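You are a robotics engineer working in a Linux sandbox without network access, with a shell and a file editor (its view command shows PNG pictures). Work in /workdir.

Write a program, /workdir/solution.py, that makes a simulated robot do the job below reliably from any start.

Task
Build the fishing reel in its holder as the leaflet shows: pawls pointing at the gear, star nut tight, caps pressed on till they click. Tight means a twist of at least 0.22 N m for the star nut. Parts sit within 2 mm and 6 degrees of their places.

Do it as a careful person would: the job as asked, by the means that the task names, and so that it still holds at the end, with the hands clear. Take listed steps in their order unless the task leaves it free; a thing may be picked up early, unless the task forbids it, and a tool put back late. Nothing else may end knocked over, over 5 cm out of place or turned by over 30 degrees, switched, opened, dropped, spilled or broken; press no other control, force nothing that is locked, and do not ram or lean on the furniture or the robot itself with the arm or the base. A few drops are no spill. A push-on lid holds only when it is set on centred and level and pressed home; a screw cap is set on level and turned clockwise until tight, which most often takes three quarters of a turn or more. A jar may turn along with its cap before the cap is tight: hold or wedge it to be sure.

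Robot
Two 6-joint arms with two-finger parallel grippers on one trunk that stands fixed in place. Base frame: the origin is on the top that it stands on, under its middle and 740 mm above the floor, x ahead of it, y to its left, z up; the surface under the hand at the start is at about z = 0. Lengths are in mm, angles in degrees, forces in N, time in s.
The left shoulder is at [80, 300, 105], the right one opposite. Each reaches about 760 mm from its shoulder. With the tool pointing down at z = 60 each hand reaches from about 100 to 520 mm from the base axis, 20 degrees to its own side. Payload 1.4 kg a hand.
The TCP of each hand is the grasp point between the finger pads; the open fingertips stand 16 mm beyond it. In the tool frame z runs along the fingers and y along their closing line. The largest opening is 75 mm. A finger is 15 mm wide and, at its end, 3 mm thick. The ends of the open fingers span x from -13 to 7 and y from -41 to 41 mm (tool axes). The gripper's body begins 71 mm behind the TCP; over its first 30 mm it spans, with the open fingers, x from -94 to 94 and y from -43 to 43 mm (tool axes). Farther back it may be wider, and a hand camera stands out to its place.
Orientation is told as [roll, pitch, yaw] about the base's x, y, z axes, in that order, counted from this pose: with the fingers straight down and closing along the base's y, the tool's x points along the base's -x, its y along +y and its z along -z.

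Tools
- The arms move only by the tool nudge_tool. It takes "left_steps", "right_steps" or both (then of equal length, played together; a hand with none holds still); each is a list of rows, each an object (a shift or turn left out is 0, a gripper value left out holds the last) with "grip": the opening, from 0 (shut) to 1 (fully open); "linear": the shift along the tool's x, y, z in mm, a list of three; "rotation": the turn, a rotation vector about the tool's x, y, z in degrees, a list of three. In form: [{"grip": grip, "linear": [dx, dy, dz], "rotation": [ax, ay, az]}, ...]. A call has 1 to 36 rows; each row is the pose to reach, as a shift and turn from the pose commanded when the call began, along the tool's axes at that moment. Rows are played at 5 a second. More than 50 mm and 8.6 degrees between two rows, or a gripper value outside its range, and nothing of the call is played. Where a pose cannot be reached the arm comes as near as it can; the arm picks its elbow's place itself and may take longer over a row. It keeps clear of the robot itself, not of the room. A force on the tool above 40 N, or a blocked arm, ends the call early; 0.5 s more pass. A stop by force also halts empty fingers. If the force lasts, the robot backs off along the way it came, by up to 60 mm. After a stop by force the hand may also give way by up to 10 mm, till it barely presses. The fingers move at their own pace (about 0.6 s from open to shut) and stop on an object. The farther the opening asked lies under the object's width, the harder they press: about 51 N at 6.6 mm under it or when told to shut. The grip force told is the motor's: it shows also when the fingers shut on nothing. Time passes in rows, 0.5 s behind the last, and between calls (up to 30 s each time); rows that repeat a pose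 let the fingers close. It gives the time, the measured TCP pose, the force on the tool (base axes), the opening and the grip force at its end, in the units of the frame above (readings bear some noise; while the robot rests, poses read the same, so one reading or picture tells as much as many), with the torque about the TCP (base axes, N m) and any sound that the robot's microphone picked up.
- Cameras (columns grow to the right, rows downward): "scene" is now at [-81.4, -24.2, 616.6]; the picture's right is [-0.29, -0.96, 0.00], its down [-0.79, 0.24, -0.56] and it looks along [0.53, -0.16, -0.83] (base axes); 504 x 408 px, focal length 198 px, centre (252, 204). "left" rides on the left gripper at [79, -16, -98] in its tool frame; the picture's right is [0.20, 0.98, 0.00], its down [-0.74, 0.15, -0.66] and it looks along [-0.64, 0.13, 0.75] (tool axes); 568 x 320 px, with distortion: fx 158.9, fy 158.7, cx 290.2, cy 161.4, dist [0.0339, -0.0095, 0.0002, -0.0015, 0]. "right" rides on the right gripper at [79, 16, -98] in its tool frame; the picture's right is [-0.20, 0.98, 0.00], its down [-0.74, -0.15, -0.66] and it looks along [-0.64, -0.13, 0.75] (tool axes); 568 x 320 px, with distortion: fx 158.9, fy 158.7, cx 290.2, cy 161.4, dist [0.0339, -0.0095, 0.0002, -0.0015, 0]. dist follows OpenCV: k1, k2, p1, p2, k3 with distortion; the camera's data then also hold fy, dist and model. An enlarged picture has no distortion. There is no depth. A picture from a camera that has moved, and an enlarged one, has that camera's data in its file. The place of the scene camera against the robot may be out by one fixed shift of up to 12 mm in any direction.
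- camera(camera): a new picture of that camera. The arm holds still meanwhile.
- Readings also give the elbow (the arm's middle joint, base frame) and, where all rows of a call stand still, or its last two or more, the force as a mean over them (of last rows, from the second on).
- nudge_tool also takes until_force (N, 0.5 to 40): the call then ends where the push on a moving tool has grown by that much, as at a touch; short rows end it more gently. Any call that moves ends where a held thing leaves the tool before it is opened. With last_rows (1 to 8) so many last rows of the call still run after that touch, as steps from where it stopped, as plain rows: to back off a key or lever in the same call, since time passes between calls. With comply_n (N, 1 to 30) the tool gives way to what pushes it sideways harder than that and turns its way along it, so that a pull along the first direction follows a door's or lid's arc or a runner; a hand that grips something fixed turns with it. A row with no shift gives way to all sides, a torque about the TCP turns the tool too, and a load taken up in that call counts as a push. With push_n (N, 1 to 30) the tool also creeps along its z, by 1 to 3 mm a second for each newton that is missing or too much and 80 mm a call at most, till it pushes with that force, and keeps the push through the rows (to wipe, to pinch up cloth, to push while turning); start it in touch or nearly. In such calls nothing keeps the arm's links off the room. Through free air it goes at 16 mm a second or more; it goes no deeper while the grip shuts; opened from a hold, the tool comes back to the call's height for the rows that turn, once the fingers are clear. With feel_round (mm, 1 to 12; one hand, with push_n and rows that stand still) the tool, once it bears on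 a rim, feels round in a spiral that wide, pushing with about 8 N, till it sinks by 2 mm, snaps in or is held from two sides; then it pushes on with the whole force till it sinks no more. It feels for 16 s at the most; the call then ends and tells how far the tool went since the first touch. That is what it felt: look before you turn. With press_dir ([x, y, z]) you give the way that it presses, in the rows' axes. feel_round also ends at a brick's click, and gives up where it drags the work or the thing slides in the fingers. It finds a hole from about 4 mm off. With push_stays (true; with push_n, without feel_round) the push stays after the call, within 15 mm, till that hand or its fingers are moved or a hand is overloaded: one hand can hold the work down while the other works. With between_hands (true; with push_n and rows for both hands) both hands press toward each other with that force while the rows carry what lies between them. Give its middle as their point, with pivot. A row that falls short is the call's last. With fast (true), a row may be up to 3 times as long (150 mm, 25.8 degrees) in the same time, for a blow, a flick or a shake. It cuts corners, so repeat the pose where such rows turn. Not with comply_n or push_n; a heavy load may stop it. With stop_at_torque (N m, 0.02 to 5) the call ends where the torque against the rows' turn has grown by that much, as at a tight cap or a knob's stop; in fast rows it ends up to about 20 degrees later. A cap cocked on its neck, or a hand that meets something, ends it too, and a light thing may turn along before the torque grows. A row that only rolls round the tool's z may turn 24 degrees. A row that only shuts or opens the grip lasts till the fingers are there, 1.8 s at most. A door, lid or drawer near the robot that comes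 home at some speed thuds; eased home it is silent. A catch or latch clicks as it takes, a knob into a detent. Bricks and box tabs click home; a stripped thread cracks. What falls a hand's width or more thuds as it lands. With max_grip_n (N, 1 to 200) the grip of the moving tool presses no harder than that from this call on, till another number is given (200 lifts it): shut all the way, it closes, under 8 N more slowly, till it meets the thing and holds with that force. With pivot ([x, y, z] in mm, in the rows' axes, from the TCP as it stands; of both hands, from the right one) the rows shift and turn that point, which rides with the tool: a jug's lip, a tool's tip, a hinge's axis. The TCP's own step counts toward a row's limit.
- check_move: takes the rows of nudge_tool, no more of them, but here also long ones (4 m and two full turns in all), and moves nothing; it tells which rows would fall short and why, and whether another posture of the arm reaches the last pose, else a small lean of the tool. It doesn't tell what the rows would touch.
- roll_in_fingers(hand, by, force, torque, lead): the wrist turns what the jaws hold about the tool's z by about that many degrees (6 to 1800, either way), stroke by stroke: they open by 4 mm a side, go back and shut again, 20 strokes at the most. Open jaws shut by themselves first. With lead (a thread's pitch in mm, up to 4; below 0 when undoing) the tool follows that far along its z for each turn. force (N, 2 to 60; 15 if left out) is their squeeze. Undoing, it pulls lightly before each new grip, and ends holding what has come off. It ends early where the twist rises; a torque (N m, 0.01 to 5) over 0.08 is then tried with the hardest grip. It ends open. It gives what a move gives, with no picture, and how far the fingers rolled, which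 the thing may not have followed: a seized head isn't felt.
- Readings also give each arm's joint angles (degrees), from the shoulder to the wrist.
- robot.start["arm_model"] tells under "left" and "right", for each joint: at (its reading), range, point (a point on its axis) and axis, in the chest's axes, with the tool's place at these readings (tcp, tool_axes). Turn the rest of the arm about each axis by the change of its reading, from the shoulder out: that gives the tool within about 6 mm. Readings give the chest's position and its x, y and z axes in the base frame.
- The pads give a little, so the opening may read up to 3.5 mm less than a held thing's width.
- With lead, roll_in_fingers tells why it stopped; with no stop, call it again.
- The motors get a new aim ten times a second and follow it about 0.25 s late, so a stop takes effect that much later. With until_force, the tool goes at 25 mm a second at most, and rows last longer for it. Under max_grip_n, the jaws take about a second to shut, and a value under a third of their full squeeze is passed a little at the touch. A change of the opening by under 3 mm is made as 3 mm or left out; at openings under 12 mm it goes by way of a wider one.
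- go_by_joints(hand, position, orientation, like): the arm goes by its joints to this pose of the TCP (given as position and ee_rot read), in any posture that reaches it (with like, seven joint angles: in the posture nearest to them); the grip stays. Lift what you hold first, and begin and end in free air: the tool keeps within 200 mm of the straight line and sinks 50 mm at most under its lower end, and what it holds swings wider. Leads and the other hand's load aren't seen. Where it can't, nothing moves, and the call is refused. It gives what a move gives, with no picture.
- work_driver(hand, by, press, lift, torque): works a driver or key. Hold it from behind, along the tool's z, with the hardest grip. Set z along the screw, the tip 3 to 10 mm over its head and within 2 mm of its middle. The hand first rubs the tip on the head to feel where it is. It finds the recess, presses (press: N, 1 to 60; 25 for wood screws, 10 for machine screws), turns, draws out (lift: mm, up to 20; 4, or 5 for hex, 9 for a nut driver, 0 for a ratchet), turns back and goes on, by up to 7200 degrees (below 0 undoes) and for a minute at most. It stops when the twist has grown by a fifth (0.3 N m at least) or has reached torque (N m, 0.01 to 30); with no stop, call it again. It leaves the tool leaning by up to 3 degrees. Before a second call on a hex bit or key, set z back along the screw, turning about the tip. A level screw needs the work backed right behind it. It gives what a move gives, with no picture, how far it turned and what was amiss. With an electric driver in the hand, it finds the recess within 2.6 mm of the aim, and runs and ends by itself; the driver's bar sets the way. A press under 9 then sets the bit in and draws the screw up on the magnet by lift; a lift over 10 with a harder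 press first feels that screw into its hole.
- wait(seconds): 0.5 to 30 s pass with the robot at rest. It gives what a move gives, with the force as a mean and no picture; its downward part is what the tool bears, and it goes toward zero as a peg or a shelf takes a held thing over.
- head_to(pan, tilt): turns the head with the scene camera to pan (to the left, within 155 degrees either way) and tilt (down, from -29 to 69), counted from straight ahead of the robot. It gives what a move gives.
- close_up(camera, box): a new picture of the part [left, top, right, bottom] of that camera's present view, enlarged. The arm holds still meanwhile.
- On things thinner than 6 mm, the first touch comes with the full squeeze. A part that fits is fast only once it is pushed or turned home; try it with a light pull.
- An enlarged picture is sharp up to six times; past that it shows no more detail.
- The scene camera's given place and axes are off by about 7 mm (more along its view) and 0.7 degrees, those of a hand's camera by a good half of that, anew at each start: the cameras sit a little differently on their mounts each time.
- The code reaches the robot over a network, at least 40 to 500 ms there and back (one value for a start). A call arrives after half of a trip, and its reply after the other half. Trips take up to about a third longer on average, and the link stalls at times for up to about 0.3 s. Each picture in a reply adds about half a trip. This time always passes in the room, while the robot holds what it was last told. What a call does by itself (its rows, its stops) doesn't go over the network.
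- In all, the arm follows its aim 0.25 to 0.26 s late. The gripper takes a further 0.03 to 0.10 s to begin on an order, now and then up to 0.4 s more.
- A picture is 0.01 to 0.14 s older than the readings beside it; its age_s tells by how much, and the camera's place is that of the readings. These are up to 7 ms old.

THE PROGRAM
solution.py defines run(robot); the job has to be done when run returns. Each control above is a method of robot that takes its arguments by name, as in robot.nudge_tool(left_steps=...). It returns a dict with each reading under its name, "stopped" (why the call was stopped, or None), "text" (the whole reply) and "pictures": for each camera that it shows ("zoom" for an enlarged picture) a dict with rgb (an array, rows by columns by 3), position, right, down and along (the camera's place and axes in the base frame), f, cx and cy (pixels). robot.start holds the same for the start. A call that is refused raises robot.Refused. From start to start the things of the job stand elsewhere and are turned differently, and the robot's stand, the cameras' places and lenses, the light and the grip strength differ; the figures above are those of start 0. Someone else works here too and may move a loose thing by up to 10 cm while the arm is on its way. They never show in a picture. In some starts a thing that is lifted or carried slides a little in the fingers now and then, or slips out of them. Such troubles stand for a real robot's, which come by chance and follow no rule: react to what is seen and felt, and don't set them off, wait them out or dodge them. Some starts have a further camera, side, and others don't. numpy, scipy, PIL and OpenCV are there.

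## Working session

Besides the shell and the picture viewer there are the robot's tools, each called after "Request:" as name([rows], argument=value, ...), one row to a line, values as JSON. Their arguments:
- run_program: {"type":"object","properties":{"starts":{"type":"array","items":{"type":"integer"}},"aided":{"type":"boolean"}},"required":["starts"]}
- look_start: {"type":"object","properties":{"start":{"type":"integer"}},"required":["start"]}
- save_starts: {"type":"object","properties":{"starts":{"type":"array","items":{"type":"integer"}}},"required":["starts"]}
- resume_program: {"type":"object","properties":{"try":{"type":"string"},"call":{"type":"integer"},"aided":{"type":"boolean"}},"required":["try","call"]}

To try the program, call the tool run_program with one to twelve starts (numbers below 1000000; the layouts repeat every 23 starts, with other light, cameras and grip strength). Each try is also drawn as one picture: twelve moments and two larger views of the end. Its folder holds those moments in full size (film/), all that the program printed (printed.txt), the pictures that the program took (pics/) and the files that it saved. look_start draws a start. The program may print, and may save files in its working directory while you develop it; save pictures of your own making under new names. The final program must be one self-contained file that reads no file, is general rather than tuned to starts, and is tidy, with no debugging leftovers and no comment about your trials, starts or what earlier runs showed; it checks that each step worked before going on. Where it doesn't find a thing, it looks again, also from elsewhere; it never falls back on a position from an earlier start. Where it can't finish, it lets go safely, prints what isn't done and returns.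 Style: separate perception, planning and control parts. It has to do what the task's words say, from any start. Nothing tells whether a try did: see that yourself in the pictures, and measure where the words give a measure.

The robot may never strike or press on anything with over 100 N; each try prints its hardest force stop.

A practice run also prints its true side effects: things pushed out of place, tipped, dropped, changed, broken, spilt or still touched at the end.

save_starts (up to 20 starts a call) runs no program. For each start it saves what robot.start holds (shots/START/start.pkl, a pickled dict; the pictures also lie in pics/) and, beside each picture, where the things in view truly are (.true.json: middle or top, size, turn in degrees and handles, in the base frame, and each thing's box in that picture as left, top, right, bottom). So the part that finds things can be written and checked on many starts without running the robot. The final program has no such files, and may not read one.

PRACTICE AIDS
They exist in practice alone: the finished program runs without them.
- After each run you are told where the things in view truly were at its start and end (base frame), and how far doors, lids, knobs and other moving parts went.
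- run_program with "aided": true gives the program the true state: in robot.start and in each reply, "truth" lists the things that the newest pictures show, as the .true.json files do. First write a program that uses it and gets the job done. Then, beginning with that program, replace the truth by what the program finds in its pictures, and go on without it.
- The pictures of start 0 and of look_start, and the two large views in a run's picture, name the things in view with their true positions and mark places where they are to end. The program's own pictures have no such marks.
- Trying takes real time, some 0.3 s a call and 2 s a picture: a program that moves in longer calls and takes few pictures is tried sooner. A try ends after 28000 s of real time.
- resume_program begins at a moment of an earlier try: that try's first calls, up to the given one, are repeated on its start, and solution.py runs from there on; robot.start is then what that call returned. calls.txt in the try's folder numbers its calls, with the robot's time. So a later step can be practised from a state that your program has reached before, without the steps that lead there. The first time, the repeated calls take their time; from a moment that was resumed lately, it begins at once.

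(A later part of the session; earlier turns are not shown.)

```bash
cd /workdir && cat src/55_planning.py
```

```text
# ======================================================================================================
# Planning: how each part is held, where it goes, and how the arm gets there
# ======================================================================================================

PARKED, ASIDE = (100, 300, 215, 26), (0, 200, 205, 26)
OFF_MAST, OFF_SHOULDER, OFF_OTHER_ARM = 10.0, 14.0, 26.0
CRAMPED_REACH, SHORTEST_STROKE_REACH, EASY_REACH = 200.0, 450.0, 640.0
UPRIGHT_LEANS = (10, 17, 3, 24, -8)
LEANS = UPRIGHT_LEANS + (31, 38, 44)
LONG_LEANS = LEANS + (47, 50, 54, 58, 62, 66, 70, -16, -24, -32)
RIGHTING_LEANS = (-34, -28, -22, 35, 41, 47)
DRAWN = (PAWL, GEAR, BEARING, PRESSURE_PLATE, SLEEVE, NUT, SPINDLE_CAP, HANDLE, HANDLE_CAP)
SLANT_LOOKS = (35, 75), (55, 110), (85, 145), (130, 150), (190, 170), (260, 200)
STEEP_LOOKS = (-35, 55), (-45, 85), (-10, 60), (20, 75)
ALL_WAYS = tuple(range(0, 360, 15))


class Hold:
    """A way to hold a kind: the hand's directions in the part's frame, the part's width between the fingers,
    the height of the fingertips' lowest corner on it, and the height of what they can touch first, if anything."""

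    def __init__(self, ways, width, height=0.0, floor=0.0, force=200.0):
        self.ways, self.width, self.height, self.floor, self.force = ways, width, height, floor, force

    def clearance(self, kind):
        """How far above its grip the hand is clear of the part."""
        return kind.shape.height - self.height + 10

    def tool(self, way, lean):
        """The tool's pose in the part's frame."""
        axes = tool_axes(way, lean)
        tips = 0.06 * lean * heading(way) + (self.height + 6.4 * abs(math.sin(math.radians(lean)))) * UP
        return Pose(tips - FINGERTIP * axes[:, 2], axes)


HOLDS = {
    PLATE: [Hold(ALL_WAYS, 12, 45, None), Hold(ALL_WAYS, 12, 60, None)],
    PAWL: [Hold(tuple(half + k for half in (0, 180) for k in (-24, -12, 0, 12, 24)), 14.8, 3.0)],
    GEAR: [Hold(tuple(11.25 + 22.5 * k for k in range(16)), 36.3)],
    BEARING: [Hold(ALL_WAYS, 24, 0.8)],
    SPOOL: [Hold(ALL_WAYS, 35.8, 23.65, 23.65)],
    WASHER: [Hold(ALL_WAYS, 34, -2.0, None, 12.0), Hold(ALL_WAYS, 34, force=12.0)],
    PRESSURE_PLATE: [Hold(ALL_WAYS, 34)],
    SLEEVE: [Hold(ALL_WAYS, 20)],
    NUT: [Hold(tuple(range(30, 360, 60)), 44, 1.5)],
    SPINDLE_CAP: [Hold(ALL_WAYS, 19, 1.5)],
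    HANDLE: [Hold(ALL_WAYS, 18, 9, None), Hold(ALL_WAYS, 18, 16, None)],
    HANDLE_CAP: [Hold(ALL_WAYS, 16, 1.5)],
    GUARD: [Hold((0, 180), 11.8, 28, None), Hold((90, 270), 45.6, 30, None)],
    LYING_GUARD: [Hold((0, 180), 45.6, 1.5)],
    **{kind: [Hold((0, 180), 19)] for kind in LYING_PAWLS},
    **{kind: [Hold((0, 180), kind.shape.height, kind.shape.height / 2 - 6)] for kind in LYING_ROUNDS},
    **{kind: [Hold(ALL_WAYS, 2 * kind.shape.radius, 3.0)] for kind in UPSIDE_DOWN},
}
SPANNER_HOLD = Hold(tuple(range(0, 360, 60)), 38, -1.5)
PRESSING_GAPS = {PLATE: 0, PAWL: 10, GEAR: 17, BEARING: 16, SPOOL: 28, WASHER: 20, PRESSURE_PLATE: 20, SLEEVE: 15.5,
                 SPINDLE_CAP: 0, HANDLE: 11.5, HANDLE_CAP: 0, GUARD: 0}


class Seat:
    """A part's place on another thing. The part goes straight down onto it from the entry height,
    and may be let go up to the drop above it. A firm seat is a push fit."""

    def __init__(self, kind, base, x, y, z, entry, yaw=0.0, drop=0.0, firm=False):
        self.kind, self.base, self.pose = kind, base, Pose.upright(x, y, z, yaw)
        self.rise, self.drop, self.firm = entry - z, drop, firm


SEATS = [
    Seat(PLATE, HOLDER, 0, 0, HOLDER_TOP, 30),
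    Seat(PAWL, PLATE, PAWL_PIN, 0, 5.8, PAWL_PIN_TOP, 180, drop=2),
    Seat(PAWL, PLATE, -PAWL_PIN, 0, 5.8, PAWL_PIN_TOP, drop=2),
    Seat(GEAR, PLATE, 0, 0, 7.0, SPINDLE_TOP, drop=24),
    Seat(BEARING, PLATE, 0, 0, 16.0, SPINDLE_TOP, drop=12, firm=True),
    Seat(SPOOL, PLATE, 0, 0, 18.0, SPINDLE_TOP, 20),
    Seat(BEARING, PLATE, 0, 0, 46.0, SPINDLE_TOP, drop=12, firm=True),
    Seat(WASHER, PLATE, 0, 0, 54.0, SPINDLE_TOP, drop=7),
    Seat(PRESSURE_PLATE, PLATE, 0, 0, 57.0, SPINDLE_TOP, drop=3),
    Seat(SLEEVE, PLATE, 0, 0, 65.0, SPINDLE_TOP, drop=3),
    Seat(NUT, PLATE, 0, 0, 77.0, SPINDLE_TOP),
    Seat(SPINDLE_CAP, PLATE, 0, 0, 90.3, SPINDLE_TOP, firm=True),
    Seat(HANDLE, SPOOL, HANDLE_PIN, 0, 23.65, HANDLE_PIN_TOP, drop=3),
    Seat(HANDLE, SPOOL, -HANDLE_PIN, 0, 23.65, HANDLE_PIN_TOP, drop=3),
    Seat(HANDLE_CAP, SPOOL, HANDLE_PIN, 0, 49.0, HANDLE_PIN_TOP, firm=True),
    Seat(HANDLE_CAP, SPOOL, -HANDLE_PIN, 0, 49.0, HANDLE_PIN_TOP, firm=True),
    Seat(GUARD, PLATE, 0, GUARD_PINS, 4.6, GUARD_PIN_TOP),
]
STEPS = SEATS[:5] + SEATS[1:3] + SEATS[5:]  # the pawls are checked once more before the spool hides them
CLICKING = (SPINDLE_CAP, HANDLE_CAP)


class Grasp:
    """A hold with one direction and lean: the part's pose in the tool's frame, and the room on each side of it."""

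    def __init__(self, hold, way, lean, spare=6.0):
        self.hold, self.way, self.lean, self.spare = hold, way, lean, spare
        self.part = hold.tool(way, lean).inverse()

    @property
    def opening(self):
        return self.hold.width + 2 * self.spare


class Room:
    """The free room for one arm, among the things of the scene, the robot's mast and the rods of its other arm."""

    def __init__(self, scene, arm, other_arm, but=()):
        self.arm, self.posture = arm, arm.posture
        shapes = [thing.placed for thing in scene.things if thing.state != HELD and thing not in but]
        self.points = np.concatenate([pose(shape.cloud) for shape, pose in shapes] + [scene.clutter] + FEET.solids[0].cloud(6.0))
        self.tree = cKDTree(self.points)
        self.rods = [(MAST.solids[0], OFF_MAST)] + [(other_arm[0], OFF_SHOULDER)]
        self.rods += [(rod, OFF_OTHER_ARM) for rod in other_arm[1:]]

    def around_hand(self, tool, gap, above=-FAR, load=None):
        """The distance from the hand, and from its load, to the nearest point above some height."""
        points = self.points[self.tree.query_ball_point(tool((-10, 0, -45)), 150)]
        points = points[points[:, 2] > above]
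        back = np.concatenate([camera_shape(self.posture.linkage.sign).corners, hand_shape(round(gap)).corners])
        least = tool(back[back[:, 2] < -45])[:, 2].min()
        if len(points):
            local = tool.inverse()(points)
            shapes = [(hand_shape(round(gap)), local), (camera_shape(self.posture.linkage.sign), local)]
            shapes += [(load[0], load[1].inverse()(local))] if load else []
            least = min([least] + [shape.distances(inner).min() for shape, inner in shapes])
        return float(least)

    def around_arm(self, joints):
        rods = self.posture.linkage.links(joints + self.posture.errors[:6])
        least = min(min(rod.a[2], rod.b[2]) - rod.radius for rod in rods)
        for rod in rods:
            near = self.tree.query_ball_point((rod.a + rod.b) / 2, norm(rod.b - rod.a) / 2 + rod.radius + 20)
            least = min([least] + ([rod.distances(self.points[near]).min()] if near else []))
        return float(least)

    def off_robot(self, joints, gap=30.0, load=None):
        """How much farther the arm is from the rest of the robot, and from refused poses, than it has to be."""
        linkage = self.posture.linkage
        links, tool = linkage.links(joints), linkage.tool(joints)
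        hand = tool(hand_points(linkage.sign, 10 * round(gap / 10)))
        if load:
            hand = np.concatenate([hand, (tool @ load[1])(load[0].corners[::3])])
        points = np.concatenate([hand] + [link.a + shares(7) * (link.b - link.a) for link in links])
        radii = np.repeat([0.0] + [link.radius for link in links], [len(hand)] + [7] * len(links))
        gaps = [(rod.distances(points) - radii).min() - margin for rod, margin in self.rods]
        gaps += [rod.distances(hand).min() - OFF_SHOULDER for rod in (Capsule(flat(linkage.base), linkage.base, 45), links[0])]
        gaps += [norm(tool.p - pose.p) + 2 * tool.turn_to(pose) - 30 for pose in self.posture.shunned]
        return float(min(gaps))

    def admits(self, tool, gap):
        """Whether the robot allows a pose; it is asked only about those near to its body."""
        joints = self.posture.nearest_joints(tool)[0]
        return self.off_robot(joints, gap) > 60 or self.arm.may_reach(joints, gap)

    def around(self, joints, gap, load=None):
        tool = self.posture.tool_at(joints)
        lowest = min(lowest_point(hand_shape(round(gap)), tool)[2], lowest_point(load[0], tool @ load[1])[2] if load else FAR)
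        return min(self.around_hand(tool, gap, load=load), self.around_arm(joints), 10 + self.off_robot(joints, gap, load), lowest)

    def effort(self, tool, least_room=3.0):
        """How awkward a pose is for the arm; infinite where it can't be taken."""
        joints, room = self.posture.nearest_joints(tool)
        apart = self.off_robot(joints) if room >= least_room else -FAR
        if apart < -12:
            return math.inf
        crowded = max(0.0, 30 - apart) / 8 + max(0.0, -apart) / 3
        return max(0.0, 10 - room) / 4 + abs(joints[4]) / 40 + (joints[5] / 100) ** 2 + crowded

    def tightness(self, tool, gap, wanted, least):
        """How cramped it is for a hand that comes straight down to a pose; infinite where it doesn't fit."""
        room = self.around_hand(tool, gap, lowest_point(hand_shape(round(gap)), tool)[2] + wanted / 2)
        if room < least or self.around_arm(self.posture.nearest_joints(tool)[0]) < 3:
            return math.inf
        return 3 * max(0.0, wanted - room) / wanted

    def route(self, goal, gap, load=None):
        """Joint angles to pass on the way to a goal, as low as is safe, or None if no way is free."""
        start, linkage = self.posture.read, self.posture.linkage
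        ends = [(self.posture.tool_at(joints), self.around(joints, gap, load)) for joints in (start, goal)]

        def leaving(joints, height, way):
            """Straight up, and then: no more, drawn in, tucked in, or swung to the front."""
            tool = self.posture.tool_at(joints)
            lifted = tool.raised(max(0.0, height - tool.p[2]))
            inward = max(0.0, linkage.reach_to(tool.p) - 220) * heading(linkage.direction_to(tool.p))
            up = self.posture.nearest_joints(lifted)[0]
            return [joints, up, (up, self.posture.nearest_joints(lifted.shifted(-inward))[0],
                                 linkage.station(joints[0] * linkage.sign, 175, max(height, 205), 26), up * [0.6, 1, 1, 1, 1, 1])[way]]

        def spare_room(path, bar):
            worst = FAR
            for a, b in zip(path, path[1:]):
                steps = 1 + int(norm(linkage.tool(a).p - linkage.tool(b).p) / 20 + np.abs(b - a).max() / 8)
                for joints in np.linspace(a, b, steps + 1)[1:]:
                    place = self.posture.tool_at(joints).p
                    needed = min([16.0] + [room - 2 + 0.3 * norm(place - tool.p) for tool, room in ends])
                    worst = min(worst, self.around(joints, gap, load) - needed)
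                    if worst < bar:
                        return worst
            return worst

        best, most = None, -9.0
        options = itertools.product((0, 70, 100, 135, 170, 210, 260), range(4), range(4))
        for height, out, back in sorted(options, key=lambda option: max(1, *option[1:])):
            path = leaving(start, height, out) + leaving(goal, height, back)[::-1]
            room, stations = spare_room(path, most), [b for a, b in zip(path, path[1:]) if np.abs(b - a).max() > 0.01]
            if room > most and self.arm.may_pass(stations, gap):
                best, most = stations, room
            if most >= 0:
                break
        return best


def lowest_point(shape, pose):
    corners = pose(shape.corners)
    return corners[corners[:, 2].argmin()]


def grasps_of(room, thing, leans):
    """The grasps that an arm can take on a thing as it stands, each with its cost, the best first."""
    found = []
    for rank, hold in enumerate(HOLDS[thing.kind]):
        for way, lean in itertools.product(hold.ways, leans if thing.pose.p[2] + hold.height > -1 else ()):
            tool = thing.pose @ hold.tool(way, lean)
            cost = rank + abs(lean - 10) / 12 + room.effort(tool) + 0.3 * room.effort(tool.raised(hold.clearance(thing.kind)), 0.5)
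            if cost < math.inf and thing.kind.shape.distances(hold.tool(way, lean)(fingertips(hold.width + 2))).min() > -0.5:
                found.append((cost, Grasp(hold, way, lean)))
    return sorted(found, key=lambda item: item[0])


def fingertips(gap):
    return np.concatenate([piece for piece in hand_shape(round(gap)).pieces[:-2]])


def crowding(room, thing, grasp):
    """How cramped a grasp is. The fingers open less wide where that helps."""
    options = []
    for spare in (6.0, 3.5):
        cost = room.tightness(thing.pose @ grasp.part.inverse(), grasp.hold.width + 2 * spare, min(spare, 5.0), 1.5)
        options.append((cost + (6 - spare) / 2, spare))
        if cost == 0:
            break
    cost, grasp.spare = min(options)
    tools = ((thing.pose @ grasp.part.inverse()).raised(height) for height in (-3, grasp.hold.clearance(thing.kind)))
    return cost if cost < math.inf and all(room.admits(tool, grasp.opening) for tool in tools) else math.inf


def first_grasp(room, thing):
    """The best of all grasps on a thing that have room, or None."""
    return next((grasp for _, grasp in grasps_of(room, thing, LONG_LEANS) if crowding(room, thing, grasp) < math.inf), None)


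def righting_grasp(room, thing):
    """The best of the grasps that leave the hand nearly a quarter turn to raise a tipped part by, or None."""
    grasps = [(cost - abs(grasp.lean - 6.5) / 2, grasp) for cost, grasp in grasps_of(room, thing, RIGHTING_LEANS)
              if thing.kind.period < 360 or grasp.part.R[2, 0] < 0]
    grasps.sort(key=lambda item: item[0])
    return next((grasp for _, grasp in grasps if crowding(room, thing, grasp) < math.inf), None)


def raised_grasps(kind, grasp):
    """A held, tipped part as it is when the hand has pitched toward standing it up, the farthest first: kinds and grasps."""
    part = grasp.part
    if kind.period < 360:
        part = part @ Pose(R=rot_z(180 + bearing_of(part.R[2] * [1, kind.period == 0, 0])))
    for angle in range(90, 64, -4):
        raised, regrasp = kind.raised_by(angle), copy.copy(grasp)
        regrasp.part = part @ kind.inner @ raised.inner.inverse()
        yield raised, regrasp


class Setting:
    """How a held part is set down: its pose there, and how far above that the hand has to let go."""

    def __init__(self, turn, short, cost):
        self.turn, self.short, self.cost = turn, short, cost


def settings_of(room, kind, grasp, place, rise, drop, known=None, turns=None, slack=0.0):
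    """The best way to set a held part straight down on a place from some height, or None. Slack lessens the margins."""
    known = {} if known is None else known
    period = kind.period or 15
    options = []
    for turn in np.arange(0, 360, period) if turns is None else turns:
        key = (round(grasp.way + turn) % 360, grasp.lean, grasp.hold)
        if key not in known:
            tool = place @ Pose(R=rot_z(turn)) @ grasp.part.inverse()
            known[key] = (0.0, 0.5 * room.effort(tool, 3 - 2 * slack) + room.effort(tool.raised(rise + 8), 3 - 2 * slack))
            if known[key][1] < math.inf:
                shorts = np.linspace(0, drop, 1 + min(int(drop / 2), 5))
                costs = [short / 10 + max(room.tightness(tool.raised(short), grasp.hold.width + wider, 5.0, 1.5 - 1.5 * slack)
                                          for wider in (0, 7)) for short in shorts]
                known[key] = (shorts[np.argmin(costs)], known[key][1] + min(costs))
        options.append(Setting(turn, *known[key]))
    best = min(options, key=lambda setting: setting.cost)
    return best if best.cost < math.inf else None


def plan_move(room, thing, place, rise, drop, leans=LEANS, turns=None):
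    """The best grasp that lets an arm take a thing and set it on a place: cost and grasp, or None."""
    best, known = None, {}
    for cost, grasp in grasps_of(room, thing, leans):
        if best and cost + 0.5 > best[0]:
            break
        setting = settings_of(room, thing.kind, grasp, place, rise, drop, known, turns)
        if setting and (best is None or cost + setting.cost < best[0]):
            cost += setting.cost + crowding(room, thing, grasp)
            if cost < (best[0] if best else math.inf):
                best = (cost, grasp)
    return best


def plan_press(room, kind, place, rise):
    """The tool's pose with its fingertips on top of a part in its place, or None."""
    height, options = min(kind.shape.height, 36.0) if kind is SPOOL else kind.shape.height, []
    for way, lean in itertools.product(ALL_WAYS, LEANS):
        tool = place @ Hold((), 0, height).tool(way, lean).shifted(0.17 * np.sign(lean) * min(abs(lean), 24) * heading(way))
        options.append((abs(lean - 3) / 12 + room.effort(tool) + room.effort(tool.raised(rise)), tool))
    for cost, tool in sorted(options, key=lambda option: option[0]):
        if cost < math.inf and room.tightness(tool, PRESSING_GAPS[kind] + 3, 5.0, 1.5) < math.inf:
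            return tool
    return None


class Stroke:
    """A pose of the shut hand on a thing, told from the thing's foot, and the shift that draws the thing along."""

    def __init__(self, style, tool, shift):
        self.style, self.tool, self.shift = style, tool, shift

    def poses(self, thing):
        return [self.tool.shifted(thing.pose.p + share * self.shift) for share in (0, 0.5, 1)]


def plan_stroke(room, thing, farthest=45.0, failed=()):
    """How an arm can draw a far thing nearer, or one at its foot away from there; or None. The hand lies on its side,
    with the fingertips behind the thing or in its bore. Styles of stroke that have failed are put last."""
    shape, linkage, options = thing.kind.shape, room.posture.linkage, []
    tips = fingertips(0)[fingertips(0)[:, 2] > 0]
    styles = {(shape.radius + 3, 90): 0, (shape.radius + 3, 66): 1.5, (3, 66): 2, (0, 66): 3, (3, 90): 5, (-3, 90): 7}
    for turn, lean, sign, style in itertools.product((0, -12, 12, -24, 24, -36, 36), range(40, 75, 2), (1, -1), styles):
        direction = linkage.direction_to(thing.pose.p) + turn + 180 * (linkage.reach_to(thing.pose.p) < CRAMPED_REACH)
        axes = tool_axes(direction, lean, sign * style[1])
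        corners = tips @ axes.T
        lowest = corners[corners[:, 2] < corners[:, 2].min() + 0.3].mean(0)
        tool = Pose(style[0] * heading(direction) + (shape.height - 1) * UP - lowest, axes)
        cost = room.effort(tool.shifted(thing.pose.p)) + lean / 12 + styles[style] + 4 * failed.count(style)
        for share in (1, 0.5) if cost < math.inf else ():
            stroke = Stroke(style, tool, -share * farthest * heading(direction))
            ahead = thing.pose.p + stroke.shift + 8 * UP - np.outer((0, 25, 50), heading(direction - turn))
            options.append((cost + 2 / share + max(0.0, 30 + shape.radius - room.tree.query(ahead)[0].min()) / 8, stroke))
    for least, (_, stroke) in itertools.product((6.0, 1.5), sorted(options, key=lambda option: option[0])):
        load = (shape, stroke.poses(thing)[0].inverse() @ thing.pose)
        if all(room.around_hand(tool, 0, load=load) > least and room.around_arm(room.posture.nearest_joints(tool)[0]) > 3
               and room.effort(tool) < math.inf and room.admits(tool, 0) for tool in stroke.poses(thing)):
            return stroke
    return None


def free_swing(room, tool, about, gap):
    """How far the hand can turn clockwise about an upright axis."""
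    for angle in range(0, 220, 10):
        turned = tool.turned(rot_z(-angle), about)
        if room.effort(turned) + room.effort(turned.raised(12), 1.0) == math.inf or room.tightness(turned.raised(8), gap, 5.0, 1.5) == math.inf:
            return angle - 10
    return 210


def spanner_grasp(room, nut):
    """The grasp from which a hand can turn the nut farthest: that angle, and the grasp."""
    grasps = [Grasp(SPANNER_HOLD, way, 0) for way in SPANNER_HOLD.ways]
    swings = [(free_swing(room, nut.pose @ grasp.part.inverse(), nut.pose.p, 62), grasp) for grasp in grasps]
    return max(swings, key=lambda swing: swing[0])


def viewpoint(room, point, distance, hidden=lambda eye: 0.0, offsets=SLANT_LOOKS, gap=50.0):
    """Joint angles from which the hand's camera looks down on a point from about some distance, or None.

    A function tells which share of what is to be seen is hidden from a camera's place.
    """
    linkage = room.posture.linkage
    options = []
    for turn, lean, (back, height) in itertools.product((0, -25, 25, -50, 50, -80, 80, -110, 110), (5, 20, 35, 50), offsets):
        direction = linkage.direction_to(point) + turn
        tool = Pose(point - back * heading(direction) + height * UP, tool_axes(direction, lean))
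        cost = room.effort(tool) + lean / 25 + abs(math.hypot(back, height) - distance) / 30
        options.append((cost + (8 * hidden(tool(lens_of(linkage.sign))) if cost < math.inf else 0), tool))
    for cost, tool in sorted(options, key=lambda option: option[0]):
        joints = room.posture.nearest_joints(tool)[0]
        if cost == math.inf:
            break
        if min(room.around_hand(tool, gap), room.around_arm(joints), 12 + room.off_robot(joints, gap)) > 22 and room.admits(tool, gap):
            return joints
    return None


def steep_viewpoint(room, point):
    return viewpoint(room, point, 60.0, lambda eye: angle_between(eye - point, UP) / 60, STEEP_LOOKS)


def with_twins(kind, turns):
    """Some turns of a kind, with all those after which it looks the same."""
    return [turn + twin for turn in turns for twin in np.arange(0, 360, kind.period or 15)]


def free_spots(scene, thing, linkage, goal, reach=320.0, away_from=None):
    """Places on the bare table with room around them, at about some reach of an arm; the handiest first."""
    taken = ~ndimage.binary_closing(scene.bare, iterations=2) | scene.unknown
    for shape, pose in [(FEET, Pose())] + [other.placed for other in scene.things if other.state != HELD]:
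        taken |= (shape.distances(pose.inverse()(CELLS.reshape(-1, 3))) < 6).reshape(taken.shape)
    room = CELL * ndimage.distance_transform_edt(~taken) - thing.kind.shape.radius

    def distances(point):
        return np.linalg.norm(CELLS - flat(point), axis=2)

    fitter = np.array([linkage.base[0], math.copysign(linkage.base[1], goal[1]), 0])
    cost = np.maximum(np.abs(distances(linkage.base) - reach) - 70, 0) + np.maximum(distances(fitter) - 450, 0)
    cost += 3 * np.maximum(55 - room, 0) + 0.1 * distances(goal) + 3 * np.maximum(170 - CELLS[..., 0], 0)
    if away_from is not None:
        cost += 4 * np.maximum(300 - distances(away_from), 0)
    cost[room < 8] = math.inf
    spots = []
    while len(spots) < 10 and cost.min() < 600:
        spots.append(CELLS.reshape(-1, 3)[cost.argmin()])
        cost[distances(spots[-1]) < 45] = math.inf
    return spots
```

```bash
cd /workdir && sed -n 110,247p src/40_finding.py; cat src/42_scene.py
```

```text
    fits = [(kind, place_upright(view, kind, flat(thing.pose.p), 5 + kind.shape.radius / 2, others, yaws, 6.0))
            for kind in kinds for yaws in np.array_split(kind.yaws(15), max(1, kind.period // 60))]
    return max(fits, key=lambda found: found[1].score * found[1].count ** 0.25)


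def right_way_round(view, kind, pose, others):
    """A thing's pose, or another one if the thing suits the view clearly better when it is turned."""
    kept, turned = (place_upright(view, kind, pose.p, 25, others, yaws) for yaws in ([pose.yaw], None))
    better = turned.score > kept.score + 0.04 and abs(wrap(turned.pose.yaw - pose.yaw)) > 8
    return Pose(flat(turned.pose.p), rot_z(turned.pose.yaw)) if better else pose


class Sighting:
    """Something seen in one view: for each kind that it might be, a pose and how well that suits (0 to 1)."""

    def __init__(self, guesses):
        ranked = sorted(guesses, key=lambda kind: guesses[kind][0])
        self.kind, self.merits = ranked[-1], {kind.upright: guesses[kind][0] for kind in ranked}
        self.merit, self.pose = guesses[self.kind]


class Finder:
    """Explains a view thing by thing, the large ones first."""

    def __init__(self, view):
        self.view, self.colours = view, sort_colours(view)
        self.explained = np.zeros(view.filled.shape, np.uint8)
        self.known = []
        for shape, pose in view.blockers:
            self.colours[silhouette(view, shape, pose, 0.012 * view.f) > 0] = UNSEEN

    def explain(self, shape, pose, gap=2.0):
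        silhouette(self.view, shape, pose, 1.5, gap, self.explained)
        self.known.append((shape, pose))

    def from_above(self, grid):
        """The colours that points show."""
        pixels = self.view.project(grid)
        return np.where(self.view.contains(pixels) & ((grid - self.view.pose.p) @ self.view.pose.axis > 1),
                        self.view.sample(self.colours, pixels), UNSEEN)

    def paint_share(self, kind, pose):
        colours = self.colours[(silhouette(self.view, kind.shape, pose) > 0) & (self.explained == 0)]
        colours = colours[(colours != TABLE) & (colours != UNSEEN)]
        return float(PAINTS[kind.paint][colours].mean()) if len(colours) else 0.0

    def judge(self, kind, fit):
        """How well a fit suits, by its edges, its colours and how much of it is seen."""
        top = fit.pose.raised(min(kind.shape.height, 16.0))(0.6 * kind.shape.radius * round_directions(12))
        seen = np.mean(self.from_above(top) != UNSEEN)
        return Sighting({kind: (fit.score * self.paint_share(kind, fit.pose) * min(1.0, 0.3 + seen), fit.pose)})

    def leaflet(self):
        """Looks for a leaning white board with table in front of it."""
        def rows(across):
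            return np.array([(x, -97 + share * (97 + LEAFLET_TOP), 265 * share) for x in across for share in shares(4)[:, 0]])
        face, beside = rows(np.linspace(-195, 195, 7)), rows((-230, 230))
        front = np.array([(x, -112, 0) for x in np.linspace(-195, 195, 7)])
        places = np.array(list(itertools.product(range(100, 1000, 20), range(-700, 700, 20), [0])), float)
        best = (0.0, places[0], 0)
        for yaw in range(-170, 0, 5):
            near = places[np.mean(self.from_above(places[:, None] + front @ rot_z(-yaw)) == TABLE, 1) > 0.25]
            near = near[PAINTS["paper"][self.from_above(near[:, None] + face[::4] @ rot_z(-yaw))].mean(1) > 0.2]
            on, off = (PAINTS["paper"][self.from_above(near[:, None] + points @ rot_z(-yaw))].mean(1)
                       for points in (face, beside))
            merit = on - 0.3 * off + 0.3 * np.mean(self.from_above(near[:, None] + front @ rot_z(-yaw)) == TABLE, 1)
            if len(near) and merit.max() > best[0]:
                best = (float(merit.max()), near[merit.argmax()], yaw)
        fit = place_upright(self.view, LEAFLET, best[1], 35, yaws=best[2] + np.arange(-6, 7, 2))
        return Sighting({LEAFLET: (fit.score * min(best[0], 1.0), fit.pose)})

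    def large(self, kind, middle, reach):
        """Looks for a large thing by its colour and then by its outline."""
        radius = LARGE_KINDS[kind]
        steps = np.arange(-reach - 2 * radius, reach + 2 * radius, 4.0)
        grid = np.dstack(np.meshgrid(middle[0] + steps, middle[1] + steps, [min(kind.shape.height, 16.0)]))
        colours = self.from_above(grid)
        paint = np.where(self.view.sample(self.explained, self.view.project(grid)), 0, PAINTS[kind.paint][colours])
        inner, outer = (cv2.GaussianBlur(paint, (0, 0), k * radius / 4) for k in (0.45, 1.1))
        merit = (inner - 0.6 * outer) * (cv2.GaussianBlur((colours == TABLE).astype(np.float32), (0, 0), radius / 4) > 0.15)
        tops = np.argwhere((merit == ndimage.maximum_filter(merit, int(radius / 4))) & (merit > 0.18))
        tops = sorted(tops, key=lambda top: -merit[top[0], top[1]])[:4]
        fits = [place_upright(self.view, kind, flat(grid[row, column]), 0.6 * radius, self.known) for row, column in tops]
        return max((self.judge(kind, fit) for fit in fits), key=lambda found: found.merit, default=None)

    def blobs(self):
        """Unexplained patches of a small part's size that have table around them: middle and pixels of each."""
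        foreign = (self.colours != TABLE) & (self.colours != UNSEEN) & (self.explained == 0)
        foreign = cv2.morphologyEx(foreign.astype(np.uint8), cv2.MORPH_CLOSE, np.ones((3, 3), np.uint8))
        _, labels, boxes, middles = cv2.connectedComponentsWithStats(foreign)
        found = []
        for label in 1 + np.flatnonzero(boxes[1:, 4] > 12):
            left, top, width, height, area = boxes[label]
            point = self.view.on_plane(middles[label], 8)
            scale = self.view.scale(point)
            if not 30 < area / scale ** 2 < 4500 or max(width, height) > 130 * scale or norm(point) > 1100:
                continue
            circle = middles[label] + (0.6 * max(width, height) + 3 * scale) * round_directions(24)[:, :2]
            around = self.view.sample(self.colours, circle)
            if np.mean(around == TABLE) > 0.3 and np.mean(around == UNSEEN) < 0.2:
                pixels = np.argwhere(labels[top:top + height, left:left + width] == label)[:, ::-1] + [left, top]
                found.append((middles[label], pixels))
        return sorted(found, key=lambda blob: -len(blob[1]))

    def identify(self, pixels, kinds):
        """Tries each kind on a patch."""
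        guesses = {}
        for kind in kinds:
            paint = float(PAINTS[kind.paint][self.view.sample(self.colours, pixels)].mean())
            point = self.view.on_plane(pixels.mean(0), 0.75 * kind.shape.height)
            scale = self.view.scale(point)
            span = np.ptp(pixels, axis=0).max() / scale
            if paint < 0.35 or span < 0.7 * kind.shape.radius:
                continue
            others = [(shape, pose) for shape, pose in self.known if norm(pose.p - point) < shape.radius + 2 * shape.height]
            fit = place_upright(self.view, kind, flat(point), 6 + 0.3 * span, others)
            part = self.view.around(fit.pose(kind.shape.corners), 2)
            inside = pixels + part.centre - self.view.centre
            covered = part.contains(inside) & (part.sample(silhouette(part, kind.shape, fit.pose, 1.5), inside) > 0)
            if covered.any() and fit.count > 8:
                paint = float(PAINTS[kind.paint][self.view.sample(self.colours, pixels[covered])].mean())
                guesses[kind] = (fit.score * paint * covered.mean() ** 0.5, fit.pose)
        return Sighting(guesses) if guesses else None

    def small(self, kinds, wanted=lambda point: True):
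        """All small things at places that are wanted."""
        found, tried = [], set()
        for _ in range(2):
            for middle, pixels in self.blobs():
                pixels = pixels[self.view.sample(self.explained, pixels) == 0]
                mark = (len(pixels), *np.round(middle))
                if mark not in tried and len(pixels) > 12 and wanted(self.view.on_plane(middle, 8)):
                    tried.add(mark)
                    sighting = self.identify(pixels, kinds)
                    if sighting and sighting.merit > 0.3:
                        found.append(sighting)
                        self.explain(sighting.kind.shape, sighting.pose)
        return found

# ======================================================================================================
# Perception: what is known of the table
# ======================================================================================================

LOOSE, HELD, FITTED, STANDING = "loose", "held", "fitted", "standing"
CELL = 10.0
CELLS = np.dstack(np.meshgrid(np.arange(-400, 1150, CELL), np.arange(-1150, 1150, CELL), [0.0]))
CLUTTER_HEIGHT = 115.0
SURE = 0.4


class Thing:
    """A thing with its pose, how far off that may be, whether it may have been turned, and how well each kind suits it."""

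    def __init__(self, kind, pose, merits=None, unsure=5.0):
        self.kind, self.pose, self.merits, self.unsure = kind, pose, merits or {kind.upright: 1.0}, unsure
        self.turned = True
        self.state = STANDING if kind in (LEAFLET, HOLDER, REST) else LOOSE

    @property
    def merit(self):
        return self.merits[self.kind.upright]

    @property
    def placed(self):
        return self.kind.shape, self.pose

    @property
    def middle(self):
        return self.pose.p + self.pose.axis * min(self.kind.shape.height / 2, 20.0)


class Scene:
    """The things on the table, the cells where bare table was seen, and those that show something unknown.

    Parts of a kind that was lost from sight may have fallen over.
    """

    def __init__(self):
        self.things, self.lost = [], set()
        self.bare = np.zeros(CELLS.shape[:2], bool)
        self.foreign = np.zeros(CELLS.shape[:2], bool)
        self.searched = np.zeros(CELLS.shape[:2], bool)
        self.on_table = np.zeros(CELLS.shape[:2], bool)
        self.clutter = np.zeros((0, 3))

    @property
    def small_kinds(self):
        return SMALL_KINDS + tuple(kind for kind in FALLEN_KINDS if kind.upright in self.lost)

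    def all_of(self, kind, state=None):
        found = [thing for thing in self.things if thing.kind.upright is kind.upright and state in (None, thing.state)]
        return sorted(found, key=lambda thing: -thing.merit)

    def one(self, kind, state=None):
        return next(iter(self.all_of(kind, state)), None)

    def loose(self, kind):
        return [thing for thing in self.all_of(kind) if thing.state in (LOOSE, STANDING)]

    def might_be(self, kind):
        """The small loose things that may have been taken for something else than a kind, the likeliest first."""
        found = [thing for thing in self.things if thing.state == LOOSE and thing.kind not in LARGE_KINDS
                 and thing.merits.get(kind, 0.0) > (0.5 * thing.merit if thing.merit > 0.5 else 0.0)]
        return sorted(found, key=lambda thing: thing.merit - thing.merits[kind])

    def near(self, point, reach, but=()):
        return [thing for thing in self.things if thing.state != HELD and thing not in but
                and norm(flat(thing.pose.p - point)) < reach + thing.kind.shape.radius]

    def take_in(self, sighting, unsure, trusted):
        """Notes a sighting. A trusted one replaces what was thought to be there; else the better one stays."""
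        kind, place = sighting.kind, sighting.pose.p
        thing = Thing(kind, Pose(flat(place), rot_z(sighting.pose.yaw)), sighting.merits, unsure)
        rivals = [other for other in self.things if other.state in (LOOSE, STANDING) and (
            other.kind is kind and kind in (LEAFLET, *LARGE_KINDS) or other.kind not in (LEAFLET, HOLDER)
            and norm(flat(other.pose.p - place)) < 0.7 * (other.kind.shape.radius + kind.shape.radius) + unsure
            and (other.kind in LARGE_KINDS) == (kind in LARGE_KINDS))]
        if trusted:
            thing.merits[kind.upright] = max([thing.merit] + [other.merit for other in rivals if other.kind is kind])
        found = [thing]
        if kind is REST_WITH_WASHER:
            found = [Thing(part, thing.pose.raised(z), {part: thing.merit}, unsure) for part, z in ((REST, 0), (WASHER, REST_TOP))]
        if trusted or all(other.merit < thing.merit for other in rivals):
            self.things = [other for other in self.things if other not in rivals] + found
        return found[-1]

    def drop_absent(self, finder, but=()):
        """Forgets loose things whose place a view shows as bare table."""
        for thing in [thing for thing in self.things if thing.state == LOOSE and thing not in but]:
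            ring = thing.pose.raised(min(thing.kind.shape.height, 16.0))(0.7 * thing.kind.shape.radius * round_directions(12))
            points = np.concatenate([ring, thing.pose(thing.kind.shape.corners[::7])])
            if np.mean(finder.from_above(points) == TABLE) > 0.95:
                self.things.remove(thing)

    def survey(self, view):
        """Takes in a view of the scene camera."""
        finder = Finder(set_on_feet(view))
        finder.explain(FEET, Pose(), 4)
        self.drop_absent(finder)
        for kind in (LEAFLET, *LARGE_KINDS):
            known = self.one(kind)
            if not known or known.state == LOOSE or known.state == STANDING and known.merit < 0.6:
                sighting = finder.leaflet() if kind is LEAFLET else finder.large(kind, (300, 0), 750)
                if sighting and sighting.merit > 0.25:
                    self.take_in(sighting, 4.0, False)
            if self.one(kind):
                finder.explain(*self.one(kind).placed, 6)
        for thing in self.things:
            if thing.state == FITTED or thing.kind is REST and not self.loose(WASHER):
                finder.explain(*thing.placed, 6)
        for sighting in finder.small(self.small_kinds, within_reach):
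            self.take_in(sighting, 4.0, False)
        colours = finder.from_above(CELLS)
        self.bare |= colours == TABLE
        self.searched |= ndimage.binary_erosion(colours == TABLE, np.ones((3, 3)))
        self.foreign |= (colours != UNSEEN) & (finder.view.sample(finder.explained, finder.view.project(CELLS)) == 0)
        self.map_clutter()

    def least_searched(self):
        """The place with the most table around it where a part may have been missed, or None."""
        open_cells = self.on_table & ~self.searched & within_reach(CELLS)
        for shape, pose in [(FEET, Pose())] + [thing.placed for thing in self.things if thing.state != HELD]:
            open_cells &= (shape.distances(pose.inverse()(CELLS.reshape(-1, 3))) > 25).reshape(open_cells.shape)
        weights = np.where(self.unknown, 0.05, 1.0) * open_cells
        density = cv2.GaussianBlur(weights, (0, 0), 60 / CELL) * open_cells
        return CELLS.reshape(-1, 3)[density.argmax()] if density.max() > 0.002 else None

    def map_clutter(self):
        """Unknown things count as boxes that stand on the cells where no table was seen, also where they may hide its rim."""
        labels, _ = ndimage.label(ndimage.binary_opening(self.bare, iterations=2))
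        table = np.zeros(self.bare.shape, np.uint8)
        main = labels == 1 + np.argmax(np.bincount(labels.ravel(), minlength=2)[1:])
        if main.any():
            cv2.fillConvexPoly(table, cv2.convexHull(np.argwhere(main)[:, ::-1].astype(np.int32)), 1)
        self.on_table = ndimage.binary_erosion(table, iterations=2)
        beyond = ndimage.binary_dilation(table, iterations=25) & (CELLS[..., 0] > 160)
        unknown = self.foreign & ~self.bare & (self.on_table | beyond) & within_reach(CELLS)
        for shape, pose in [(FEET, Pose())] + [thing.placed for thing in self.things if thing.state != HELD]:
            unknown &= (shape.distances(pose.inverse()(CELLS.reshape(-1, 3))) > 25).reshape(unknown.shape)
        self.unknown = unknown = ndimage.binary_opening(unknown, np.ones((4, 4)))
        self.things = [thing for thing in self.things if thing.merit > 0.5 or thing.state != LOOSE or thing.kind in LARGE_KINDS
                       or ndimage.binary_erosion(~unknown & self.on_table, iterations=1)[cell_of(thing.pose.p)]]
        rim = CELLS[ndimage.binary_dilation(unknown, iterations=2) & ~ndimage.binary_dilation(unknown)]
        self.clutter = np.concatenate([CELLS[ndimage.binary_dilation(unknown)] + CLUTTER_HEIGHT * UP]
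                                      + [rim + z * UP for z in np.linspace(5, CLUTTER_HEIGHT, 8)])


def cell_of(points):
    index = np.round((np.asarray(points)[..., :2] - CELLS[0, 0, :2]) / CELL).astype(int)
    index = np.clip(index, 0, np.array(CELLS.shape[1::-1]) - 1)
    return index[..., 1], index[..., 0]


def within_reach(point):
    x, y = point[..., 0], point[..., 1]
    return (np.hypot(x - 60, np.abs(y) - 300) < 880) & (x > 0.6 * np.abs(y) - 400)
```

```bash
cd /workdir && sed -n 60,112p src/40_finding.py; cat src/60_control.py
```

```text
    """Corrects the place of a scene camera by the robot's own feet in its picture."""
    coarse, fine = (view.around(FEET.corners, 70, finest) for finest in (0.6, 1.5))
    doubt = Doubt(spread(12, 0.8), about=view.pose.p)
    tries = slide_search(coarse, FEET, [Pose()], 70, slack=1.5)
    fits = [refine([coarse], FEET, pose, Pose(), doubt, widths=(4, 2, 1.2)) for pose in tries]
    if fits:
        fit = refine([fine], FEET, max(fits, key=lambda fit: fit.score).pose, Pose(), doubt, widths=(2, 1.2))
        if fit.score > 0.4 and fit.count > 40:
            return view.seen_from(fit.pose.inverse() @ view.pose)
    return view


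def best_turn(view, shape, pose, others):
    """The turn about its own axis that lays a shape's marks on the most edges."""
    def suits(turn):
        turned = pose @ Pose(R=rot_z(turn))
        _, pixels, normals, weights = view.outline(shape.marks, turned, 4.0, [(shape, turned), *others])
        if len(pixels) < 6:
            return 0.0
        return weights @ match_edges(*view.edge_peaks(pixels, normals, 4), 0 * weights, 1.8)[1] / (weights.sum() + 10)
    return max(np.arange(-90, 90, 2.5), key=lambda turn: suits(turn) + 0.03 * (turn == 0))


def locate(view, shape, poses, reach, doubt, others=(), expected=None, finest=3.0, any_turn=False, in_plane=True):
    """The best fit of a shape near some poses: first on a coarse copy of the view, then on finer ones."""
    corners = np.concatenate([pose(shape.corners) for pose in poses[::1 + len(poses) // 6]])
    scale = min(1.6, 50 / shape.radius) * (2 if reach < 8 or not in_plane and shape.radius > 30 else 1)
    coarse, fine = (view.around(corners, reach + 4, k) for k in (scale, min(finest, 45 * finest / shape.radius)))
    keep = 12 if not in_plane else 3 if len(poses) > 1 or expected is not None else 1
    tries = slide_search(coarse, shape, poses, reach, others, keep, 1.0 if shape.radius < 30 else 2.0, in_plane)
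    fits = [refine([coarse], shape, pose, expected or pose, doubt, others, (2.5, 1.5, 1.0), 3.0) for pose in tries]
    if not fits:
        return Fit(poses[0], 0.0, 0.0)
    best = max(fits, key=lambda fit: fit.score * math.sqrt(fit.count)).pose
    turn = Pose(R=rot_z(best_turn(coarse, shape, best, others) if any_turn and shape.marks else 0))
    best, expected = best @ turn, (expected or best) @ turn
    if fine.f > 3 * coarse.f:
        best = refine([fine.shrunk(math.sqrt(coarse.f / fine.f))], shape, best, expected, doubt, others, (2.5, 1.5), 3.0).pose
    return refine([fine], shape, best, expected, doubt, others, (2.0, 1.4, 1.0), 3.0)


def place_upright(view, kind, point, reach, others=(), yaws=None, finest=3.0):
    yaws = kind.yaws(min(20.0, 800 / kind.shape.radius)) if yaws is None else yaws
    poses = [Pose(point, rot_z(yaw)) for yaw in yaws]
    return locate(view, kind.shape, poses, reach, ON_TABLE, others, finest=finest, any_turn=True)


def best_lie(view, thing, others):
    """Of all the ways that a part may stand or lie, the kind and the fit that a close view bears out best."""
    kinds = [thing.kind.upright] + [kind for kind in FALLEN_KINDS if kind.upright is thing.kind.upright]
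    fits = [(kind, place_upright(view, kind, flat(thing.pose.p), 5 + kind.shape.radius / 2, others, yaws, 6.0))
            for kind in kinds for yaws in np.array_split(kind.yaws(15), max(1, kind.period // 60))]
    return max(fits, key=lambda found: found[1].score * found[1].count ** 0.25)

# ======================================================================================================
# Control: moving an arm
# ======================================================================================================

FULL_OPENING = 75.0
USUAL_TRAIL = np.array([0.2, 0.62, 0.38, 0.3, 0.43, 0.22])
MOST_SAG = np.array([0.15, 1.0, 1.0, 1.0, 0.4, 0.3])
JOINT_STIFFNESS = np.array([80.0, 80.0, 80.0, 10.0, 10.0, 10.0])


class Trouble(Exception):
    """A step went wrong, and has to be begun again."""


class Slip(Trouble):
    """The load has left the fingers."""


def falls_short(text, count):
    """Whether a reply tells that the last of so many rows isn't reached, or that more than two aren't."""
    listed = re.search(r"(?:fall short|as far as the arm can): row (\d[\d, ]*)", text)
    rows = [int(row) for row in listed[1].split(",")] if listed else []
    return count in rows or len(rows) > 2


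class Arm:
    """Moves one arm. Friction makes each joint trail its aim, so the aim is put ahead by what was seen of that."""

    def __init__(self, robot, side):
        self.robot, self.side = robot, side
        self.posture = Posture(side, robot.start)
        self.linkage = self.posture.linkage
        self.eye = HandEye(robot, self.posture)
        self.aim = self.posture.read.copy()
        self.trail = USUAL_TRAIL * [[-1], [1]]
        self.aim_known = True
        self.way_back, self.answers = [], {}
        self.push = 0.0
        self.clicks = 0
        self.reply = robot.start
        self.load = self.grasp = self.partner = None

    @property
    def tool(self):
        return self.posture.tool

    @property
    def gap(self):
        return self.posture.gap

    @property
    def parked(self):
        return bool(np.abs(self.posture.read - self.linkage.station(*PARKED)).max() < 6)

    def note(self, reply):
        self.reply = reply
        self.posture.note(reply)
        self.clicks += any(sound in reply["text"] for sound in ("click", "snap"))
        if self.load:
            self.load.pose = self.tool @ self.grasp.part

    def rows(self, aims, opening):
        """Joint aims as rows, with turns that go on steadily past half a turn."""
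        back, turn, rows = self.linkage.tool(self.aim).inverse(), np.zeros(3), []
        for step in (back @ self.linkage.tool(aim) for aim in aims):
            short = rotation_vector(step.R)
            turn = short if norm(short - turn) < 180 else short - 360 * unit(short)
            rows.append({"linear": step.p.tolist(), "rotation": turn.tolist()})
        if opening is not None:
            rows[0]["grip"] = float(np.clip(opening / FULL_OPENING, 0, 1))
        return {self.side + "_steps": rows}

    def objection(self, stations, opening):
        """What the robot has against a way through some joint readings, if anything; nothing moves."""
        aims = [self.aim] + [joints + self.trail.mean(0) for joints in stations]
        aims = np.concatenate([np.linspace(a, b, 1 + 35 // len(stations))[1:] for a, b in zip(aims, aims[1:])] + [aims[-1:]])
        try:
            text = self.robot.check_move(**self.rows(aims, opening))["text"]
        except self.robot.Refused:
            return ""
        return text if falls_short(text, len(aims)) else ""

    def may_pass(self, stations, opening):
        return not stations or "would meet" not in self.objection(stations, opening)

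    def may_reach(self, joints, opening):
        """Whether the robot lets the arm stand like this, once the other arm is parked."""
        key = (*np.round(joints / 2), self.partner.parked)
        if key not in self.answers:
            text = self.objection([joints], opening)
            self.answers[key] = "no clear posture" not in text or "other arm" in text and not self.partner.parked
        return self.answers[key]

    def play(self, aims, opening=None, **options):
        """Plays rows of joint aims; tells whether all were played."""
        aims = np.clip(aims, LOWEST_JOINTS + 0.3, HIGHEST_JOINTS - 0.3)
        aims[:, 2] = np.maximum(aims[:, 2], FOREARM_BEND + 1)
        for batch in np.split(aims, range(36, len(aims), 36)):
            try:
                self.note(self.robot.nudge_tool(**self.rows(batch, opening), **options))
            except self.robot.Refused as refusal:
                raise Trouble(f"a move was refused: {refusal}") from None
            self.aim = batch[-1]
            refused = falls_short(self.reply["text"], len(batch))
            if refused:
                self.posture.shun(self.posture.read, aims[-1])
            stopped = refused or self.reply["stopped"]
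            if stopped:
                self.lose_aim()
                self.partner.lose_aim()
            if self.load and (self.gap < self.grasp.hold.width - 6 or "left the tool" in self.reply["text"]):
                raise Slip(f"the {self.load.kind.name} slipped out of the fingers")
            if stopped:
                return False
        return True

    def follow(self, path, opening=None, free=False, push=0.0, **options):
        """Goes through joint readings, pushing down with some force by the end.

        After a slow move through free air, it notes how far each joint trails.
        """
        self.find_aim()
        middle, half = self.trail.mean(0), (self.trail[1] - self.trail[0]) / 2
        lead, last, aims = np.clip((self.ahead - middle) / half, -1, 1), self.posture.read, []
        for joints, force in zip(path, np.linspace(self.push, push, len(path) + 1)[1:]):
            lead, last = np.clip(lead + (joints - last) / 0.06, -1, 1), joints
            aims.append(joints + middle + lead * half + self.bend(joints, force))
        self.push = push
        done = self.play(self.in_steps(aims + aims[-1:]), opening, **options)
        if done and free and not push:
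            surprise = np.clip(self.ahead - middle - lead * half, -0.3, 0.3) * (np.abs(lead) > 0.99)
            middle = np.clip(middle + 0.25 * surprise, -MOST_SAG, MOST_SAG)
            half = np.clip(half + 0.2 * surprise * lead, 0.4 * USUAL_TRAIL, 2.5 * USUAL_TRAIL)
            self.trail = middle + half * [[-1], [1]]
        return done

    @property
    def ahead(self):
        """How far the aim is ahead of the joints, apart from what the load and the push need."""
        return self.aim - self.posture.read - self.bend(self.posture.read, self.push)

    def bend(self, joints, push):
        """How far the aim has to be ahead of the joints for the hand to bear its load and push down with a force."""
        force = (self.load.kind.weight if self.load else 0.0) - push
        levers = np.degrees(self.linkage.twist(joints, self.linkage.tool(joints)((0, 0, 12)))[2]) / 1000
        return np.degrees(levers * force / JOINT_STIFFNESS)

    def in_steps(self, aims):
        """Puts in rows where two aims lie too far apart."""
        rows = [self.aim]
        for aim in aims:
            for count in itertools.count(2):
                between = np.linspace(rows[-1], aim, count)
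                poses = [self.linkage.tool(joints) for joints in between]
                if all(norm(a.p - b.p) < 46 and a.turn_to(b) < 8 for a, b in zip(poses, poses[1:])):
                    break
            rows += list(between[1:])
        return np.array(rows[1:])

    def travel(self, stations, opening=None, pace=40.0):
        """Goes by the joints from station to station, slowing down at each."""
        path, last = [], self.posture.read
        self.way_back = [last, *stations][::-1]
        for station in stations:
            poses = [self.linkage.tool(joints) for joints in np.linspace(last, station, 7)]
            rows = sum(max(norm(a.p - b.p) / pace, a.turn_to(b) / 7.0) for a, b in zip(poses, poses[1:]))
            if rows > 0.02:
                share = np.linspace(0, 1, 2 + math.ceil(1.25 * rows))[1:]
                share = share - np.sin(2 * math.pi * share) / (8 * math.pi)
                path += [last + part * (station - last) for part in share]
            last = station
        if not self.follow(path or [last], opening):
            raise Trouble("the arm was stopped on its way")

    def slide(self, tool, pace=8.0, opening=None, free=True, push=0.0):
        """Takes the tool straight to a pose, by so many mm a row."""
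        start = self.tool
        count = max(1, math.ceil(max(norm(tool.p - start.p) / pace, start.turn_to(tool) / 5)))
        shares_of_way = list(np.linspace(0, 1, count + 1)[1:-1]) + [1 - 0.3 / count] * (count > 1) + [1.0]
        return self.follow([self.posture.nearest_joints(start.toward(tool, share))[0] for share in shares_of_way],
                           opening, free and pace <= 10, push)

    def swing(self, tool, about, angle, push=0.0, **options):
        """Turns the tool from a pose about an upright axis."""
        angles = np.linspace(0, angle, 1 + math.ceil(abs(angle) / 7.5))[1:]
        path = [self.posture.nearest_joints(tool.turned(rot_z(a), about))[0] for a in angles]
        return not path or self.follow(path, push=push, **options)

    @property
    def twist(self):
        """The torque against a clockwise turn."""
        return float(self.reply[self.side + "_ft_torque"][2])

    def settle(self, tool, point=(0, 0, FINGERTIP), within=0.45, tries=4):
        """Goes to a pose again and again, till a point of the tool lies right above or at its place; tells if it got near."""
        for attempt in range(tries + 2):
            miss = tool(point) - self.tool(point)
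            near = norm(miss[:2]) < within + 2.5
            if near and (attempt >= tries or norm(miss[:2]) < within and abs(miss[2]) < max(within, 1.2)
                         and self.tool.turn_to(tool) < max(within, 0.8)):
                return True
            if attempt == tries:
                self.lose_aim()
            self.slide(tool)
        return norm(flat(tool(point) - self.tool(point))) < within + 2.5

    def lower(self, tool, step=9.0):
        """Sinks to a pose by short steps; tells whether nothing held the hand or its load up."""
        for _ in range(30):
            height = max(self.tool.p[2] - tool.p[2] - step, 0.0)
            self.slide(tool.raised(height), 5.0, free=False)
            if self.tool.p[2] - tool.p[2] - height > (3.5 if height == 0 else 0.6 * step):
                return False
            if height == 0:
                return True
        return False

    def touch_down(self, tool, beyond=8.0):
        """Sinks through a pose till the hand or its load is held up; tells whether it was."""
        for depth in np.arange(2.5, beyond + 0.1, 2.0):
            if not self.slide(tool.raised(-depth), 4.0, free=False):
                break
            if self.tool.p[2] - (tool.p[2] - depth) > 1.7:
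                return True
        return False

    def press(self, tool, firmest, beyond=3.0):
        """Goes down the line through a pose, pushing the harder the less it sinks, till it sinks no more or there is a click."""
        push, clicks = 0.0, self.clicks
        for _ in range(40):
            before = self.tool.p[2]
            if not self.slide(tool.raised(before - 6 - tool.p[2]), 3.0, free=False, push=push) or self.clicks > clicks:
                return
            sunk, off = before - self.tool.p[2], self.tool.p - tool.p
            if sunk < 0.4 and push >= firmest or off[2] < -beyond or norm(off[:2]) > 7:
                return
            push = min(push + max(5 - sunk, 0.0), firmest)

    def relax(self):
        """Aims the joints at where they are."""
        self.push = 0.0
        self.play(self.in_steps(list(np.linspace(self.aim, self.posture.read + self.trail.mean(0), 3)[1:])))

    def open(self, opening):
        self.play(np.array([self.aim] * 2), opening)

    def close(self, force):
        self.play(np.array([self.aim] * 3), 0.0, max_grip_n=force)

    def lose_aim(self):
        self.aim, self.aim_known, self.push = self.posture.read.copy(), False, 0.0

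    def find_aim(self):
        """After a stop the aim is not known exactly; an absolute move to where the hand is sets it anew."""
        if not self.aim_known:
            aim = self.linkage.tool(self.aim)
            axes = aim.R @ TOOL_DOWN
            angles = [bearing_of((axes[2, 2], axes[2, 1])), -math.degrees(math.asin(axes[2, 0])), bearing_of(axes[:, 0])]
            try:
                self.note(self.robot.go_by_joints(hand=self.side, position=aim.p.tolist(), orientation=angles,
                                                  like=list(self.reply[self.side + "_joint angles"])))
                self.aim_known = True
            except self.robot.Refused:
                pass
```

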